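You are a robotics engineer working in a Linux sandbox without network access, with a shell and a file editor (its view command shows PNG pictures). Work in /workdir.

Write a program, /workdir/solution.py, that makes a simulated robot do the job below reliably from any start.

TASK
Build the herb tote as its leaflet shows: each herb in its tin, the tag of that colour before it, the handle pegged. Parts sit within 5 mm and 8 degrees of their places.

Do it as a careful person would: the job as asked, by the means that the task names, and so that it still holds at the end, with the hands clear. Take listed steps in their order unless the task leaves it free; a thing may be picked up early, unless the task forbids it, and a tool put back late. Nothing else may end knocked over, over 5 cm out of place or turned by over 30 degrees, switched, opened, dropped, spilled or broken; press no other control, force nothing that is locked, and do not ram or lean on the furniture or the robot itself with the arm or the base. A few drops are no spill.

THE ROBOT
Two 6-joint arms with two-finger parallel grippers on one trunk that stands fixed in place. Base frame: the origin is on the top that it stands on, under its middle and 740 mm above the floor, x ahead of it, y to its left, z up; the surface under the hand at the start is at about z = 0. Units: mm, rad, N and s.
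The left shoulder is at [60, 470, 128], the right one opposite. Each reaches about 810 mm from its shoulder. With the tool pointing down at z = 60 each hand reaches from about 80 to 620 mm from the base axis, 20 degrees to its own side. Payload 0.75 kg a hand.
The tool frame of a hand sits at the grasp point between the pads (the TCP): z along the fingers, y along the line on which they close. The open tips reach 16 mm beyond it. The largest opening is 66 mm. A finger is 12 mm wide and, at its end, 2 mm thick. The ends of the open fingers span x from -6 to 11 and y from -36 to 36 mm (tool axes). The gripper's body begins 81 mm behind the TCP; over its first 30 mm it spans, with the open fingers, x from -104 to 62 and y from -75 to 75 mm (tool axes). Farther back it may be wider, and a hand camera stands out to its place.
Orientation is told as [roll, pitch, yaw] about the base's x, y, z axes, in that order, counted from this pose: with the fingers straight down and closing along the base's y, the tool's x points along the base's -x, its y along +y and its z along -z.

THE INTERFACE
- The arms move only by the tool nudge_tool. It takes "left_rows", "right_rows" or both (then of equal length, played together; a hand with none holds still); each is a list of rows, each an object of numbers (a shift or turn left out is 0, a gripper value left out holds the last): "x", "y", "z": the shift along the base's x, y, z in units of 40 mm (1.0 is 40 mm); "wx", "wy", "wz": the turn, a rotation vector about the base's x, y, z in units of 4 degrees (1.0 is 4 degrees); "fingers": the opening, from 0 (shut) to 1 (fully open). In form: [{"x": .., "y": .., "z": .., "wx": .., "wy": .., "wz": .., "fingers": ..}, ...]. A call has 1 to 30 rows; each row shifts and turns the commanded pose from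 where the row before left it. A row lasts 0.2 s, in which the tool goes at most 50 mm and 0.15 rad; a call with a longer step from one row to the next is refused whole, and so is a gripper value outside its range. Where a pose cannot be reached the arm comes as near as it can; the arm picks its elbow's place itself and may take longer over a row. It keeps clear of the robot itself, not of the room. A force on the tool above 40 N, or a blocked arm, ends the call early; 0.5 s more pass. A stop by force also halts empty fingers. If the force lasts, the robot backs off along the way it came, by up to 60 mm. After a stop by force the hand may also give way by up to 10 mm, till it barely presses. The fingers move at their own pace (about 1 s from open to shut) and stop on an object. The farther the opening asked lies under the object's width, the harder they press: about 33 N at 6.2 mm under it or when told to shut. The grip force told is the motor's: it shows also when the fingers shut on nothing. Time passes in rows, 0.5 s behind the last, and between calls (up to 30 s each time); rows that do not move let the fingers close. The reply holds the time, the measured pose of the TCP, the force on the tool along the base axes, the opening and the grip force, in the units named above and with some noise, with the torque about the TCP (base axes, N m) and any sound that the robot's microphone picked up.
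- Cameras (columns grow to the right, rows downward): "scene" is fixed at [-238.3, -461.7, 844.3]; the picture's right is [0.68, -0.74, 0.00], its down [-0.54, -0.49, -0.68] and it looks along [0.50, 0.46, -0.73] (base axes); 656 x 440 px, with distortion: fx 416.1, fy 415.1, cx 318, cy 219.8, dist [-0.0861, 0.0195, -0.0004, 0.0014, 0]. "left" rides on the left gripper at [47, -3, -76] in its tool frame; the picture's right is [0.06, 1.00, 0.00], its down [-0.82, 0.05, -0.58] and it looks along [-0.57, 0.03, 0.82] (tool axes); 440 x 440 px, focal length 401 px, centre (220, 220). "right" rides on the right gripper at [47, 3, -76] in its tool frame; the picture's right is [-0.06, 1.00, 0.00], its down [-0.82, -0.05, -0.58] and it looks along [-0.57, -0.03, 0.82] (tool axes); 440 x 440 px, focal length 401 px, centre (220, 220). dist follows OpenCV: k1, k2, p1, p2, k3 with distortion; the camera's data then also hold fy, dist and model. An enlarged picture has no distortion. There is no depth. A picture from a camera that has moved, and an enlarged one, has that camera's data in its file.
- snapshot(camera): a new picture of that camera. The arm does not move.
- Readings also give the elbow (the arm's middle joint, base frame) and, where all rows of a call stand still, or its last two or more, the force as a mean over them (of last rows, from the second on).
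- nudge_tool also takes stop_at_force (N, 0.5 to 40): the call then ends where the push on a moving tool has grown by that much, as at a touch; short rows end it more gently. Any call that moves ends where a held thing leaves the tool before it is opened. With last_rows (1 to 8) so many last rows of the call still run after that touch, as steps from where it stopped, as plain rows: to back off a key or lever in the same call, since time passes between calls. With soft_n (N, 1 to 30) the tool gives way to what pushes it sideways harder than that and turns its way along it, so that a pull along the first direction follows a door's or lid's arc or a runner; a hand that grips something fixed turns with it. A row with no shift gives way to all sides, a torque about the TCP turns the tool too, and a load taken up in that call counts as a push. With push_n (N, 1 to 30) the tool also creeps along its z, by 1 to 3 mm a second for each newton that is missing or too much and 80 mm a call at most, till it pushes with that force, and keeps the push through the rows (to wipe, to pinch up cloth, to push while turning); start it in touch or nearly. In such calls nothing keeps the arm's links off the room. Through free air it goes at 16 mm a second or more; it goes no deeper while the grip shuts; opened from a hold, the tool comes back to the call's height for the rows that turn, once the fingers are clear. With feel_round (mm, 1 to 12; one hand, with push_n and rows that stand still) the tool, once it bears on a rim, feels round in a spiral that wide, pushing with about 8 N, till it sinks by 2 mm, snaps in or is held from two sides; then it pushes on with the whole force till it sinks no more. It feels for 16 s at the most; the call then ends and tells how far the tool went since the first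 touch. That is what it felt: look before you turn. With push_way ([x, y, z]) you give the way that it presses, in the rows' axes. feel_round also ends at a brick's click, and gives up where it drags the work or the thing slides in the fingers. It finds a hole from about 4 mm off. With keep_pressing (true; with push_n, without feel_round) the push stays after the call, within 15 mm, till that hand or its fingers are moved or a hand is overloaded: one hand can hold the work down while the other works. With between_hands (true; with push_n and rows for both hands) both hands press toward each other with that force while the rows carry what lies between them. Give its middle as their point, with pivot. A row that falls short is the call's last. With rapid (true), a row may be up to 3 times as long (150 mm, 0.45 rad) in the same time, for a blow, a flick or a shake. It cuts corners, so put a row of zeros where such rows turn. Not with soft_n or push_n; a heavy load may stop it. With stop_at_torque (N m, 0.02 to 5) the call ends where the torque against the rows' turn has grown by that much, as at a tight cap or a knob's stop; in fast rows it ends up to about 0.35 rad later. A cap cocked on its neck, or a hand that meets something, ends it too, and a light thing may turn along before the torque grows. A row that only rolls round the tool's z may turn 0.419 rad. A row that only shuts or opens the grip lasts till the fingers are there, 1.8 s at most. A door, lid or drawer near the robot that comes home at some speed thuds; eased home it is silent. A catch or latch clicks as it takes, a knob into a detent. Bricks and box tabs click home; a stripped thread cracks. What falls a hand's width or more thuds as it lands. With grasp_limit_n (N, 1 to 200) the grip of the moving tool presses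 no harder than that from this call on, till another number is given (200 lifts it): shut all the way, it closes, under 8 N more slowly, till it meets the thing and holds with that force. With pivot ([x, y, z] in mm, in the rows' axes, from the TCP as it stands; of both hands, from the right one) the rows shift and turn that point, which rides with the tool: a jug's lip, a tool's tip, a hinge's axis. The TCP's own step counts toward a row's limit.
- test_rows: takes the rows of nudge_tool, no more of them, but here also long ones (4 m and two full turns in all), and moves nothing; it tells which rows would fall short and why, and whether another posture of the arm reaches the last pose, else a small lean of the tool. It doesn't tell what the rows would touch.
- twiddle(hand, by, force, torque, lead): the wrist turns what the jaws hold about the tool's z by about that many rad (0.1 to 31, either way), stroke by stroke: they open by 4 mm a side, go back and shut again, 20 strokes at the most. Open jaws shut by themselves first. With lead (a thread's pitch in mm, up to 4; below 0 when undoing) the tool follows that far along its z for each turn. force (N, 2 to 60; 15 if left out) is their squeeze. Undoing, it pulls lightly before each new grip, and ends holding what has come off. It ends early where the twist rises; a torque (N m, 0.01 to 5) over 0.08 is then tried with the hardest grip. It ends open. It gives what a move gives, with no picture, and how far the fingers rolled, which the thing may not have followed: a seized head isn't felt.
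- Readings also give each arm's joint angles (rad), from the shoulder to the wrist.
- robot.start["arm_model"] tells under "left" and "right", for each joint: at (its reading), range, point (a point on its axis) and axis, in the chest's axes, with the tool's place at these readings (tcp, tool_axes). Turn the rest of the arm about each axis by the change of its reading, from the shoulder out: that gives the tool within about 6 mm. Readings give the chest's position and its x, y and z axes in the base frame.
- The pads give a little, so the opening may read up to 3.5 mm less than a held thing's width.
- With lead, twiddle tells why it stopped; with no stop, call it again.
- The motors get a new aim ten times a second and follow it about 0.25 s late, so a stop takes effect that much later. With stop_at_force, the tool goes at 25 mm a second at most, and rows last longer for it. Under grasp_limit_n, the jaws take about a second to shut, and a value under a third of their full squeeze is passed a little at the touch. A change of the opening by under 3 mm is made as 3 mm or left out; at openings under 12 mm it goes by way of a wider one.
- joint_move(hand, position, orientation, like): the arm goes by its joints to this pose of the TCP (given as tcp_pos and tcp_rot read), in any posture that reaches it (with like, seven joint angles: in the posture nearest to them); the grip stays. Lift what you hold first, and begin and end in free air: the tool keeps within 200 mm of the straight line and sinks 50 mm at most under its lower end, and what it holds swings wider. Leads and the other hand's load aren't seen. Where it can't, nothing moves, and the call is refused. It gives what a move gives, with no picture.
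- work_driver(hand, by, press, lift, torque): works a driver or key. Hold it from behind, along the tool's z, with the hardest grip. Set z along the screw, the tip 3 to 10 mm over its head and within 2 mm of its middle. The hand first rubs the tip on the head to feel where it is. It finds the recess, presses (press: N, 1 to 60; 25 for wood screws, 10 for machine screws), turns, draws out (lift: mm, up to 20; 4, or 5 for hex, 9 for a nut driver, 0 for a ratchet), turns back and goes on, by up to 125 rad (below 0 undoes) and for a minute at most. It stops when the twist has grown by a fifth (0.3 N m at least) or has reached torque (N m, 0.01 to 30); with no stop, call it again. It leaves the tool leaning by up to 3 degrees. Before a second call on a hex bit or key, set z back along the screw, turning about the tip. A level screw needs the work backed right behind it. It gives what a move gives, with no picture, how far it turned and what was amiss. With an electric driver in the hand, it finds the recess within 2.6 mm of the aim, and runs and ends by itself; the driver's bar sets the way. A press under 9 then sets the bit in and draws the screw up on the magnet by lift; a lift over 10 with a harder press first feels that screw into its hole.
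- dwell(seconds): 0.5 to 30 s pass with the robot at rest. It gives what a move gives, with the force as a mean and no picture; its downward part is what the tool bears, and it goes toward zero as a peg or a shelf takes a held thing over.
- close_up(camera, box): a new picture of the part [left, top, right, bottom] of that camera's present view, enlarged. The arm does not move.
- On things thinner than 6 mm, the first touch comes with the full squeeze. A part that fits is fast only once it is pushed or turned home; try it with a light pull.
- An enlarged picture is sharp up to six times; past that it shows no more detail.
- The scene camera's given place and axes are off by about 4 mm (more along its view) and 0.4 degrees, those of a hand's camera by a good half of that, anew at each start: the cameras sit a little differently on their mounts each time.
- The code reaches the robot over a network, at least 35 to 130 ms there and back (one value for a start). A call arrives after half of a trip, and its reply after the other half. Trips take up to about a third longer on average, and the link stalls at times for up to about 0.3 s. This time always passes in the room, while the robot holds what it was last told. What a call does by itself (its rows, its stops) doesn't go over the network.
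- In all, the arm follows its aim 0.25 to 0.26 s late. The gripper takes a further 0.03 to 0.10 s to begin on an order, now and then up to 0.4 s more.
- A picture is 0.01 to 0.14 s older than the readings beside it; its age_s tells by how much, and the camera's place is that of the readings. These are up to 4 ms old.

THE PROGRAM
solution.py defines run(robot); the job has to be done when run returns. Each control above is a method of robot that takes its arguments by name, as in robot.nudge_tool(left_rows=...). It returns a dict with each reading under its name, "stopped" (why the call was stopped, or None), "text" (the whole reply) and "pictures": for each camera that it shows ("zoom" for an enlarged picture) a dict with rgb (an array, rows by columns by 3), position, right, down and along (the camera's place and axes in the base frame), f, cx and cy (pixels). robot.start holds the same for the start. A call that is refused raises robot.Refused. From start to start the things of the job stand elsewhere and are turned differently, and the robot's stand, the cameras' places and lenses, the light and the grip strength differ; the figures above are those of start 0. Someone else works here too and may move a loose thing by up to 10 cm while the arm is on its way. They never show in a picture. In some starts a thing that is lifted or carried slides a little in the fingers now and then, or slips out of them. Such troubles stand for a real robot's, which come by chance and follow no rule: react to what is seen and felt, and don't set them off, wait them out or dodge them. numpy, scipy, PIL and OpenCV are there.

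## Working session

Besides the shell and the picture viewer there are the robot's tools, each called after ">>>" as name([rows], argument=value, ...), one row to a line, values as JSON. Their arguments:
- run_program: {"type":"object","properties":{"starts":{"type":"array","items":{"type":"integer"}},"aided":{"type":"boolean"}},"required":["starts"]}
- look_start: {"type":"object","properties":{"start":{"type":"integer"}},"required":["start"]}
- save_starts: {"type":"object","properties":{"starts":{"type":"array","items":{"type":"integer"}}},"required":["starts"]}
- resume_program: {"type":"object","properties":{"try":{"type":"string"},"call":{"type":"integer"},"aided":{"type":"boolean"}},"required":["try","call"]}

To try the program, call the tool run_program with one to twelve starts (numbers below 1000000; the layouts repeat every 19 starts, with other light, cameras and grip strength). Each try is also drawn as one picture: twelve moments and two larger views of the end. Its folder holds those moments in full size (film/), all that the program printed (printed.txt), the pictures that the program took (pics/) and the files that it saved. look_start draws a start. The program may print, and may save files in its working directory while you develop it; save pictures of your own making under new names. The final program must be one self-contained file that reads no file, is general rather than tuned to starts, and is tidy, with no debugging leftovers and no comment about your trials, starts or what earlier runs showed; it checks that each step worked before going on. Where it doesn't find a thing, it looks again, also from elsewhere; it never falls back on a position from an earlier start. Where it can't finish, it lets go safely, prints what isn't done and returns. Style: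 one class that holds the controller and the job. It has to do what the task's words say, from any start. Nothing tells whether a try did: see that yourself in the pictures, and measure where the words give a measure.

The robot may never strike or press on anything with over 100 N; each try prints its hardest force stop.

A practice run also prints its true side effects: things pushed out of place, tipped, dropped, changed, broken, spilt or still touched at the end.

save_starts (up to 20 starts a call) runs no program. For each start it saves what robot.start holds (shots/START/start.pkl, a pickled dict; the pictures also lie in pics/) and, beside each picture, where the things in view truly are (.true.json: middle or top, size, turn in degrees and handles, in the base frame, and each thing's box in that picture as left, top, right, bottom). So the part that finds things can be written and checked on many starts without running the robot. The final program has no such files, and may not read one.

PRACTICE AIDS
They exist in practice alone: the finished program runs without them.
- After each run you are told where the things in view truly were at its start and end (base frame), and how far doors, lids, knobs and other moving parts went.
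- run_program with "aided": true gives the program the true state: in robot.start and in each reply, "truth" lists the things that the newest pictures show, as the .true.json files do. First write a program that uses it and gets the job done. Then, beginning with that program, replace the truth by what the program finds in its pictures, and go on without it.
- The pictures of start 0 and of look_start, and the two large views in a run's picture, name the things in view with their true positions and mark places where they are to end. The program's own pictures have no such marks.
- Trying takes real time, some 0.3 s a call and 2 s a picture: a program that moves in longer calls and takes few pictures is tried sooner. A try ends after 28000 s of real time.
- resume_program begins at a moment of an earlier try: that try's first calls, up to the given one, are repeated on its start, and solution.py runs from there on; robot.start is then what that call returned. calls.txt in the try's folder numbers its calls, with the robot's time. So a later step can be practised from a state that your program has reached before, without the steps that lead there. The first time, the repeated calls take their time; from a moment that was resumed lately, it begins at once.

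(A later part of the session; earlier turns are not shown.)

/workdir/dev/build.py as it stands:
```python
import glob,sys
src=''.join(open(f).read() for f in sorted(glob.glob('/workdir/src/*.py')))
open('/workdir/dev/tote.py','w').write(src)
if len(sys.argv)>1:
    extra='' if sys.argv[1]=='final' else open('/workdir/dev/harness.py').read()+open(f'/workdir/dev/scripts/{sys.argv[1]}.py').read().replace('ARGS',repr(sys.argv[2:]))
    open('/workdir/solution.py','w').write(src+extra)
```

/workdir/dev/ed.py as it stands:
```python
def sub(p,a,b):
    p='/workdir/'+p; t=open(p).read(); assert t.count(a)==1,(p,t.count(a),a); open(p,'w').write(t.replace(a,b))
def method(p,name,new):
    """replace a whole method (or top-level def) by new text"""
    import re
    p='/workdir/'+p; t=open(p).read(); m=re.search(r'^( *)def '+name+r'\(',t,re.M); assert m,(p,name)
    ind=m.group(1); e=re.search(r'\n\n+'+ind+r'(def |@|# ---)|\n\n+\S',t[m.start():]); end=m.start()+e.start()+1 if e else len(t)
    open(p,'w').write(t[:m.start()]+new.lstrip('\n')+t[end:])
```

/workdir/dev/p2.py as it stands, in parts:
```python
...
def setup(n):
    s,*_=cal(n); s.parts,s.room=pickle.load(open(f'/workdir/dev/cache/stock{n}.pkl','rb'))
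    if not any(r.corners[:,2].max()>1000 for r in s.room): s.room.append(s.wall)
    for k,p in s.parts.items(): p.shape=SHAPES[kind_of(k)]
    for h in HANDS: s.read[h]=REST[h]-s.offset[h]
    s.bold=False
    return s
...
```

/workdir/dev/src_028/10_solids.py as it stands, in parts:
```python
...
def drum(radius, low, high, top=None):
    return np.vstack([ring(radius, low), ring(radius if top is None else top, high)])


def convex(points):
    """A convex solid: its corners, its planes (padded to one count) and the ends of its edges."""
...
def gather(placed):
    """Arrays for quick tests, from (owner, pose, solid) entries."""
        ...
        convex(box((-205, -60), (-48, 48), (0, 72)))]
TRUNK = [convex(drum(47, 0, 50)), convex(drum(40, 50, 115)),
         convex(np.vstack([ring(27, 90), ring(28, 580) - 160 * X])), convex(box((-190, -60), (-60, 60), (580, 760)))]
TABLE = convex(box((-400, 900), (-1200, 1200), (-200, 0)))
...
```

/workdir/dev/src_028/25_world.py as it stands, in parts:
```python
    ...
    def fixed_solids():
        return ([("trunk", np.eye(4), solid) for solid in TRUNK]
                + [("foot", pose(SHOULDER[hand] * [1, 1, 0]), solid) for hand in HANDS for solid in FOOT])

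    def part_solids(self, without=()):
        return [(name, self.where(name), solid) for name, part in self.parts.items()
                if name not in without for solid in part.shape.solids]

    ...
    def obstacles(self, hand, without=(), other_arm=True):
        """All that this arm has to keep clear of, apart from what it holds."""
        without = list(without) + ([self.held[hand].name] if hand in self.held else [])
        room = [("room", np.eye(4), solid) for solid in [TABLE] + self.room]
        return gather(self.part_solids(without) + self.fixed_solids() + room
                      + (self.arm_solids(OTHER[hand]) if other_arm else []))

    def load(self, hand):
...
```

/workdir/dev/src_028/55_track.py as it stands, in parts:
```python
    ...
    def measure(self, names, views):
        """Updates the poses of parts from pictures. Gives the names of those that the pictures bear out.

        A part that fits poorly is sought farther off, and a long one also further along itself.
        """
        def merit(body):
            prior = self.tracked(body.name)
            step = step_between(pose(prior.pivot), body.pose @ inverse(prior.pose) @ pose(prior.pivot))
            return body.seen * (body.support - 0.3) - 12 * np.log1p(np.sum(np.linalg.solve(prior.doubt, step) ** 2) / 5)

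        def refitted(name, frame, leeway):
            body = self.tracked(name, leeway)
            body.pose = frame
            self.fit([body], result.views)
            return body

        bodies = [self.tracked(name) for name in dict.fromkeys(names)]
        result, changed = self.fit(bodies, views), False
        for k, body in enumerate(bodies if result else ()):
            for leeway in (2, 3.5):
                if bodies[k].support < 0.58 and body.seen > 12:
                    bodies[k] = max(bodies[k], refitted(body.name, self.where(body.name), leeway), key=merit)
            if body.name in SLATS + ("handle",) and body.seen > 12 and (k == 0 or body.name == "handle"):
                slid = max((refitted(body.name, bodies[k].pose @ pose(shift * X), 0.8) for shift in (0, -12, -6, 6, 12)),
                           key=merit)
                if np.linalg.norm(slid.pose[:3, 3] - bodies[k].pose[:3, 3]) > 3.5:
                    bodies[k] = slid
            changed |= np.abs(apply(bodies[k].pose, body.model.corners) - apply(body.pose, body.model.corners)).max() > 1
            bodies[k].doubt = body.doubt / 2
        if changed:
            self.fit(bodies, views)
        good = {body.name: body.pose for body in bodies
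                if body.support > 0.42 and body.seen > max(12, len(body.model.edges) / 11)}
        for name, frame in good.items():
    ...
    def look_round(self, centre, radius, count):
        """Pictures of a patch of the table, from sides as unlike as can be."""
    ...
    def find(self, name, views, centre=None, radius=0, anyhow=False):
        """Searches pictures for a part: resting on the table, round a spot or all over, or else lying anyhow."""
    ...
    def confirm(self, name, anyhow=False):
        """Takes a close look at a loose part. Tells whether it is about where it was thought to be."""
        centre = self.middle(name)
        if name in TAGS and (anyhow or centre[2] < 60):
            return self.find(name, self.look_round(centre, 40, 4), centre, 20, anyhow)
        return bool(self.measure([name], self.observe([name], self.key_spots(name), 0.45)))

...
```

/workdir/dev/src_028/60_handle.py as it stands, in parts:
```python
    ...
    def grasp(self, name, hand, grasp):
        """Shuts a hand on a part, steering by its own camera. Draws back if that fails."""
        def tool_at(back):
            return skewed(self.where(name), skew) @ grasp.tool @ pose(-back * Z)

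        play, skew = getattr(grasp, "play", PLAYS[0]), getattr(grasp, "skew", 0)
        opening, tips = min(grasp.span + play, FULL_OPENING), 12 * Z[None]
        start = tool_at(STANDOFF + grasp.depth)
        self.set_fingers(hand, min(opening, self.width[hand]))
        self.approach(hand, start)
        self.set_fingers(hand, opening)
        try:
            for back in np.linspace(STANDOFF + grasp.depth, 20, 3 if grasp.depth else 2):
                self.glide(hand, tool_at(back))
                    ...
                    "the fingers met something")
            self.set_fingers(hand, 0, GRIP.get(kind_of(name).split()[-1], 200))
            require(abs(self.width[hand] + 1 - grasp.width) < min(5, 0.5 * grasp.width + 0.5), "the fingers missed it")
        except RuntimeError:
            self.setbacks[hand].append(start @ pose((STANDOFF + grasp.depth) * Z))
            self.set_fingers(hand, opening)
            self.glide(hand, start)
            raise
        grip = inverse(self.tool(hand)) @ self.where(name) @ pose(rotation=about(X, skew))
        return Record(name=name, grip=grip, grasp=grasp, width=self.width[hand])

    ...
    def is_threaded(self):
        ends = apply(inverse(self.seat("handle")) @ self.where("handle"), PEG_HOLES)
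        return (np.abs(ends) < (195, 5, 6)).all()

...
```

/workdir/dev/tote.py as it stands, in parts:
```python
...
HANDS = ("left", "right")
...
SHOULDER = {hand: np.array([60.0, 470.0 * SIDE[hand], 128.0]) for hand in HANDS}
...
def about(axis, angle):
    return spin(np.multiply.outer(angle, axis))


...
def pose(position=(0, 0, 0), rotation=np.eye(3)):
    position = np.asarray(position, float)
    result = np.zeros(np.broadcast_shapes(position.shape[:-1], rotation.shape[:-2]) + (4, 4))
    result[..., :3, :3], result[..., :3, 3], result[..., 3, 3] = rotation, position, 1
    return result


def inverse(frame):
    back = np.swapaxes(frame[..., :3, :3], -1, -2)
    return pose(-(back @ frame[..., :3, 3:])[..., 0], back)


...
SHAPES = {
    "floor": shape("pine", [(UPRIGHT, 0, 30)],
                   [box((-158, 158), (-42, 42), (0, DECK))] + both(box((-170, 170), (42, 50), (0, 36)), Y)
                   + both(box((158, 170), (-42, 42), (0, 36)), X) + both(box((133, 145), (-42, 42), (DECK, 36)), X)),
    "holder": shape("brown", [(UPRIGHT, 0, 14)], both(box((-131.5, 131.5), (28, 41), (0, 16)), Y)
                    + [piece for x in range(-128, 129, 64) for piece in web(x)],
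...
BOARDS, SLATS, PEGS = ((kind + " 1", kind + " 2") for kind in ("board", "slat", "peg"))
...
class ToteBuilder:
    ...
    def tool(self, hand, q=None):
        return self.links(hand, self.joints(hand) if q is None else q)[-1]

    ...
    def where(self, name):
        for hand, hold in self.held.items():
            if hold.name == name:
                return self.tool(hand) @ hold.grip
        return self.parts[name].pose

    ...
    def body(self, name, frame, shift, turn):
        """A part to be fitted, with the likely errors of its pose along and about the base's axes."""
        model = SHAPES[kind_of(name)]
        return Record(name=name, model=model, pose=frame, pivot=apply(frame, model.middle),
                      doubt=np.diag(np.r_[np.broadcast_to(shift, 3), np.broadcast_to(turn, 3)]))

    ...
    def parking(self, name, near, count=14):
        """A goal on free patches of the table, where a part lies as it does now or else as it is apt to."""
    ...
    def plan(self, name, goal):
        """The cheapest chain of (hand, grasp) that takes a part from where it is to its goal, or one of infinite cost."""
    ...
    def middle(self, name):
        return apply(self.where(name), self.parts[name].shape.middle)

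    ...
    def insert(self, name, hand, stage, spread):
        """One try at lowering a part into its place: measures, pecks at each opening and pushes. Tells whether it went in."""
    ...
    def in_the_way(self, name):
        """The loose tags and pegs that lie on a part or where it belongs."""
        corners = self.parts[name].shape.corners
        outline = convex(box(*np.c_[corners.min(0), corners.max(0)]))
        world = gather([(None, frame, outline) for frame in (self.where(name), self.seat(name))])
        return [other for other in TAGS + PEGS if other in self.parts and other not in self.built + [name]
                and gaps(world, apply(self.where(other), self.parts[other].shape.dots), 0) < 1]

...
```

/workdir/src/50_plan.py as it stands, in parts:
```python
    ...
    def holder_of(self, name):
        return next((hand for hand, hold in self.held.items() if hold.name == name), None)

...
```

```bash
cd /workdir; cat > /tmp/e.py <<'E'
import sys; sys.path.insert(0,'/workdir/dev')
from ed import *
sub('src/55_track.py','''            if body.name in SLATS + ("handle",) and body.seen > 12 and (k == 0 or body.name == "handle"):
                slid = max((refitted(body.name, bodies[k].pose @ pose(shift * X), 0.8) for shift in (0, -12, -6, 6, 12)),
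                           key=merit)
''','''            long_one = body.name == "handle" or body.name in SLATS and k == 0
            shoved = body.name in BOARDS + ("floor",) and self.holder_of("handle") and bodies[k].support < 0.55
            if (long_one or shoved) and body.seen > 12:
                shifts = (0, -12, -6, 6, 12) if long_one else range(-20, 21, 5)
                slid = max((refitted(body.name, bodies[k].pose @ pose(shift * X), 0.8) for shift in shifts), key=merit)
''')
sub('src/55_track.py','''        A part that fits poorly is sought farther off, and a long one also further along itself.
''','''        A part that fits poorly is sought farther off. Long ones, and what the handle may shove, are also sought lengthwise.
''')
sub('src/55_track.py','''            return self.find(name, self.look_round(centre, 40, 4), centre, 20, anyhow)
''','''            views = self.look_round(centre, 40, 4)
            return self.find(name, views, centre, 20, anyhow) or bool(self.measure([name], views))
''')
sub('src/25_world.py','''        room = [("room", np.eye(4), solid) for solid in [TABLE] + self.room]
        return gather(self.part_solids(without) + self.fixed_solids() + room
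''','''        room = [("room", np.eye(4), solid) for solid in [TABLE] + self.room]
        room += [("foot", pose(SHOULDER[side] * [1, 1, 0]), KEEP_OUT) for side in HANDS]
        return gather(self.part_solids(without) + self.fixed_solids() + room
''')
sub('src/10_solids.py','''TRUNK = [''','''KEEP_OUT = convex(drum(110, 0, 82))  # the robot keeps its hands this far from an arm's foot
TRUNK = [''')
E
python3 /tmp/e.py; grep -n "obstacles(" src/*.py | cut -c1-170; grep -n "white tag" runs/028_start27/log.txt | cut -c1-200 | head -30
```

```text
src/25_world.py:23:    def obstacles(self, hand, without=(), other_arm=True):
src/25_world.py:108:        world, balls = self.obstacles(hand), hand_balls(self.width[hand], self.load(hand))
src/30_camera.py:68:        return q[self.clearance(hand, q, self.obstacles(hand), hand_balls(FULL_OPENING), 36) > 35] if len(q) else q
src/35_survey.py:22:            world, balls = self.obstacles(hand), hand_balls(FULL_OPENING)
src/35_survey.py:37:            for q in self.leaflet_postures(hand, self.obstacles(hand), hand_balls(FULL_OPENING)):
src/45_find.py:225:        worlds, known = [self.blockers(view) for view in views], self.obstacles("left", other_arm=False)
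src/50_plan.py:23:        model, world = self.parts[name].shape, self.obstacles("left", [name], other_arm=False)
src/50_plan.py:74:        world = self.obstacles(hand, [name], other_arm=False)
src/50_plan.py:136:        world = self.obstacles(giver, [name], other_arm=False)
src/55_track.py:50:            worlds = [self.obstacles(hand, [name]) for name in names]
src/55_track.py:173:                postures, world = self.vantages(hand, centre, near, near + 110), self.obstacles(hand)
src/60_handle.py:58:        room = hand_gaps(self.obstacles(hand), np.array([self.tool(hand)] * 3), openings)
23: 126   33  find white tag True [200.9 397.2  16.2] up [-0.  -0.5  0.9]
29: 130   35  > locate white tag
30: 144   36   find white tag True [200.9 398.8  15.9] up [-0.  -0.5  0.9]
31: 144   38  plan white tag give 0 (1.9, ['left w44 k0.0 at[ 0. -2. 12.] z[ 0.  -0.2 -1. ]'])
32: 144   38  > set_down white tag 
33: 144   38   > pick white tag left 
36: 148   38    fit#2 l [white tag s0.84 n94 d[-0.5 -0.8 -0.6  0.9  0.8 -0.1]]
38: 150   38    fit#3 l [white tag s0.82 n92 d[ 0.   0.  -0.5  0.1 -0.1  0.2]]
43: 161   38   fit#4 sl [white tag s0.67 n159 d[-0.5  0.3 -0.4 -0.5  0.9 -0.1]]
715:1402  120  > locate white tag
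716:1414  121   find white tag False
717:1432  124   find white tag False
719:1502  141   find white tag False
720:1502  141  TROUBLE white tag it was not found
721:1502  141  > locate white tag
722:1515  141   find white tag False
723:1533  144   find white tag False
725:1611  157   find white tag False
726:1611  157  TROUBLE white tag it was not found
727:1611  157  > locate white tag
728:1623  158   find white tag False
729:1638  162   find white tag True [ 70.3 219.4  14.2] up [-0.  -0.5  0.9]
730:1650  164   find white tag False
731:1650  164  misfit white tag = 348.18 2.72
732:1650  165  plan white tag give 0 (5.3, ['left w3 k0.0 at[-17.  -2.  13.] z[ 0.2  0.  -1. ]'])
733:1650  165  > pick white tag left 
736:1655  165   fit#155 l [white tag s0.81 n61 d[ 0.7  0.7  0.2 -0.7  0.2 -0.4]]
738:1658  165   fit#156 l [white tag s0.73 n91 d[ 0.1  0.  -0.1 -0.4  0.8 -0.3]]
743:1663  165  > put white tag left
746:1676  166    fit#157 slrrr [white tag s0.58 n355 d[ 0.8  0.4 -0.2 -1.1 -0.1  0.5]] [slat 2 s0.74 n258 d[ 0.   0.4 -0.1  0.1 -0.   0. ]] [floor s0.67 n154 d[ 0.   0.5 -0.1  0.  -0.  -0.1]]
```

```bash
cd /workdir; cat > /tmp/e.py <<'E'
import sys; sys.path.insert(0,'/workdir/dev')
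from ed import *
sub('src/60_handle.py','''        grip = inverse(self.tool(hand)) @ self.where(name) @ pose(rotation=about(X, skew))
''','''        if name == "handle" and abs(self.width[hand] + 1 - grasp.width) > 2.5 and not self.is_threaded():
            other_side = SHAPES[name].size[1:].sum() - grasp.width
            skew, grasp = skew + np.pi / 2, Record(**{**vars(grasp), "width": other_side, "span": other_side})
        grip = inverse(self.tool(hand)) @ self.where(name) @ pose(rotation=about(X, skew))
''')
sub('src/60_handle.py','''        """Shuts a hand on a part, steering by its own camera. Draws back if that fails."""
''','''        """Shuts a hand on a part, steering by its own camera. Draws back if that fails.

        The handle looks much the same when rolled by a quarter turn, so its width in the fingers has the last word.
        """
''')
E
python3 /tmp/e.py; python3 dev/build.py; grep -h -B1 -A3 "pick handle\|hand_over handle" runs/028_*/log.txt >/dev/null; for d in runs/028_*; do awk '/plan handle/{p=$0} /> (pick|hand_over) handle|> even_out/{f=1} f&&/fingers .* 0.0 ->/{print FILENAME, $0, substr(p,index(p,"[")); f=0}' $d/log.txt; done | cut -c1-200; cd dev; (OMP_NUM_THREADS=1 timeout 560 python3 p2.py 0 > /tmp/p20.txt 2>&1 & OMP_NUM_THREADS=1 timeout 560 python3 p2.py 1 > /tmp/p21.txt 2>&1; wait); cat /tmp/p20.txt /tmp/p21.txt
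```

```text
runs/028_start20/log.txt 1581  132   fingers left 0.0 -> 17.0 28.0 ['left w18 k0.0 at[0. 0. 0.] z[ 0.3  0.  -0.9]'])
runs/028_start21/log.txt 1610  165   fingers left 0.0 -> 17.0 32.5 ['left w18 k0.0 at[0. 0. 0.] z[ 0.6  0.  -0.8]'])
runs/028_start24/log.txt 1413  124   fingers left 0.0 -> 16.9 28.3 ['left w18 k0.0 at[0. 0. 0.] z[ 0.3  0.  -0.9]'])
runs/028_start24/log.txt 1594  142   fingers left 0.0 -> 16.9 29.5 ['left w18 k0.0 at[0. 0. 0.] z[ 0.6  0.  -0.8]'])
runs/028_start26/log.txt 1450  137   fingers right 0.0 -> 17.3 22.7 ['right w18 k0.0 at[0. 0. 0.] z[-0.5  0.  -0.9]'])
runs/028_start27/log.txt 1820  176   fingers left 0.0 -> 17.0 23.5 ['left w18 k0.0 at[0. 0. 0.] z[ 0.5  0.  -0.9]'])
runs/028_start28/log.txt 1717  159   fingers left 0.0 -> 13.0 33.5 ['left w18 k0.2 at[0. 0. 0.] z[ 0.  0. -1.]'])
runs/028_start28/log.txt 2091  213   fingers right 0.0 -> 13.0 32.8 ['right w18 k0.0 at[125.   0.   1.] z[ 0.  0. -1.]', 'left w14 k0 at[0. 0. 0.] z[-0.3  0.9  0. ]'])
runs/028_start28/log.txt 2122  215   fingers left 0.0 -> 18.9 33.0 ['right w18 k0.0 at[125.   0.   1.] z[ 0.  0. -1.]', 'left w14 k0 at[0. 0. 0.] z[-0.3  0.9  0. ]'])
runs/028_start28/log.txt 2151  217   fingers left 0.0 -> 20.0 33.3 ['right w18 k0 at[127.  -0.   0.] z[ 0.   0.2 -1. ]', 'left w14 k0 at[0. 0. 0.] z[-0.2  1.   0. ]'])
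runs/028_start28/log.txt 2177  223    fingers left 0.0 -> 13.8 33.2 ['right w18 k0 at[130.  -1.   1.] z[-0.   0.3 -1. ]', 'left w18 k0 at[-70.   0.   0.] z[ 0.5  0.  -0.9]'])
runs/028_start28/log.txt 2219  227   fingers left 0.0 -> 13.0 33.0 ['left w18 k0.0 at[-35.   0.   0.] z[ 0.6  0.  -0.8]'])
runs/028_start29/log.txt 1587  126   fingers left 0.0 -> 16.9 33.0 ['left w18 k0.0 at[0. 0. 0.] z[ 0.6  0.  -0.8]'])
runs/028_start31/log.txt 1624  134   fingers left 0.0 -> 17.0 28.9 ['left w18 k0.0 at[0. 0. 0.] z[ 0.6  0.  -0.8]'])
runs/028_start32/log.txt 1462  119   fingers left 0.0 -> 17.0 32.7 ['left w18 k0.0 at[0. 0. 0.] z[ 0.5  0.  -0.9]'])
runs/028_start32/log.txt 1549  132    fingers right 0.0 -> 17.0 33.5 ['left w18 k0 at[1. 1. 1.] z[ 0.5 -0.  -0.9]', 'right w18 k0 at[70.  0.  0.] z[-0.5  0.  -0.9]'])
runs/028_start32/log.txt 1600  136   fingers right 0.0 -> 17.0 33.0 ['right w18 k0.0 at[-70.   0.   0.] z[ 0.  0. -1.]'])
runs/028_start33/log.txt 1509  124   fingers left 0.0 -> 17.0 32.5 ['left w18 k0.0 at[0. 0. 0.] z[ 0.3  0.  -0.9]'])
runs/028_start34/log.txt 1597  127   fingers left 0.0 -> 17.2 23.9 ['left w18 k0.0 at[-35.   0.   0.] z[ 0.5  0.  -0.9]'])
runs/028_start36/log.txt 1574  135   fingers right 0.0 -> 17.0 31.1 ['right w18 k0.0 at[0. 0. 0.] z[-0.5  0.  -0.9]'])
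runs/028_start36/log.txt 1763  155   fingers left 0.0 -> 17.0 30.8 ['left w18 k0.0 at[0. 0. 0.] z[ 0.6  0.  -0.8]'])
 5 5a   1a   2a   1a   1a   1a   10a  2a   2a   2a   7a   14a  15a  4a   3a   7b   7b   1a   3a   6a   route max 0.3
22 6a   1a   2a   1a   1a   1a   1a   2a   2a   2a   3a   15a  14b  7b   7b   7b   7b   1a   3a   10a  route max 0.3
27 [1a]6a 1a   2a   1a   1a   1a   1a   2a   2a   2a   2a   14a  14b  7b   6b   6b   12c  1a   3a   7a   route max 0.4
29 [5a]5a 1a   2a   1a   1a   1a   1a   2a   2a   2a   2a   15a  14b  2a   7b   6b   7b   1a   3a   14a>3a route max 0.4
31 6a   1a   2a   1a   1a   1a   1a   2a   2a   2a   2a   14a  14b  7b   7b   8b   7b   1a   3a   7a   route max 0.3
33 6a   1a   2a   1a   1a   1a   5a   2a   2a   2a   6a   14a  14b  3a   4a   8b   6b   1a   4a   5a   route max 0.3
35 [None]5a 1a   1a   2a   1a   12a>1a 4a   13a>2a 2a   13a>2a 2a   14a  14b  15c  13c  2a   4a   1a   3a   5a   route max 0.3
37 [5a][1a]5a 1a   2a   1a   1a   1a   1a   2a   2a   2a   2a   14b  14b  7b   9b   8b   4a   1a   3a   3a   route max 0.3
39 8a   1a   2a   1a   1a   1a   1a   2a   2a   2a   6a   14a  14a  3a   7b   10b  7b   1a   3a   6a   route max 0.3
21 5a   1a   2a   1a   1a   1a   1a   2a   2a   2a   2a   15a  14b  8b   6b   7b   7b   1a   3a   14a>3a route max 0.3
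23 [1a]6a 1a   2a   1a   1a   1a   1a   2a   2a   2a   6a   14a  14b  8b   2a   8b   18b  1a   3a   6a   route max 0.4
28 [2a]5a 1a   1a   1a   1a   4a   1a   7a   2a   11a  4a   14a  14a  13c  13c  13c  13c  10a  3a   5a   route max 0.4
30 5a   1a   2a   1a   1a   1a   1a   3a   2a   2a   6a   26a  14b  9b   7b   7b   7b   1a   3a   7a   route max 0.2
32 4a   1a   2a   1a   1a   1a   1a   2a   2a   2a   2a   14b  14b  7b   6b   7b   7b   1a   3a   3a   route max 0.2
34 5a   [1a]1a 2a   1a   1a   1a   1a   2a   2a   2a   5a   14a  14b  5a   8b   6b   7b   3a   3a   6a   route max 0.2
36 5a   1a   2a   1a   1a   1a   1a   2a   2a   2a   4a   25a  14b  7b   7b   7b   7b   2a   3a   14a>3a route max 0.3
38 7a   1a   2a   1a   1a   1a   -    2a   2a   2a   6a   14a  14a  9b   7b   7b   8b   2a   3a   5a   route max 0.3
44 [4a][3a]5a 1a   2a   1a   1a   1a   1a   2a   2a   2a   3a   27b  14b  6b   8b   3a   6b   1a   3a   3a   route max 1.0
```

```bash
cd /workdir/dev; cat > t1.py <<'E'
import sys; sys.argv=['',2]
from p2 import *
s=setup(35)
for n in s.parts: print(n, s.middle(n))
o=s.in_the_way('holder'); print(o)
for s.bold in (False,True):
    c=s.plan(o[0],s.parking(o[0],s.middle(o[0]))); print(c.cost)
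import tote
tote.KEEP_OUT=convex(drum(50,0,20))
for s.bold in (False,True):
    c=s.plan(o[0],s.parking(o[0],s.middle(o[0]))); print(c.cost)
E
OMP_NUM_THREADS=1 python3 t1.py; ls ../runs | grep -E "start(35|16|54)$"
```

```text
floor [283.69 202.11  18.  ]
board 1 [466.43 612.73 116.33]
board 2 [466.61 547.5  116.29]
slat 1 [398.72 202.83  22.64]
slat 2 [438.74 202.99  22.62]
holder [202.92 559.52   9.42]
handle [478.9  203.01  25.52]
stand [466.99 542.96  14.71]
rack [439.56 203.     9.81]
rail [361.8  537.28  18.47]
blue tin [263.43 -36.68  39.18]
pink tin [413.9  -55.72  40.22]
yellow tin [ 512.74 -157.76   40.  ]
white tin [ 269.24 -219.28   39.7 ]
basil [ 545.33 -266.97   62.06]
sage [150.11 181.16  67.39]
chives [ 437.49 -234.29   73.32]
parsley [122.18 -43.16  61.67]
blue tag [197.93 232.34   9.92]
pink tag [283.25 422.34  11.24]
yellow tag [349.04 238.12  15.85]
white tag [225.46 473.99   8.65]
peg 1 [569.52 423.37  21.43]
peg 2 [621.61 404.9   20.96]
['white tag']
inf
15.234135242007923
inf
15.180732361253826
013_start35
023_start35
025_start35
```

```bash
cd /workdir; python3 dev/build.py b; cp -r src dev/src_032
```

```text
(no output)
```

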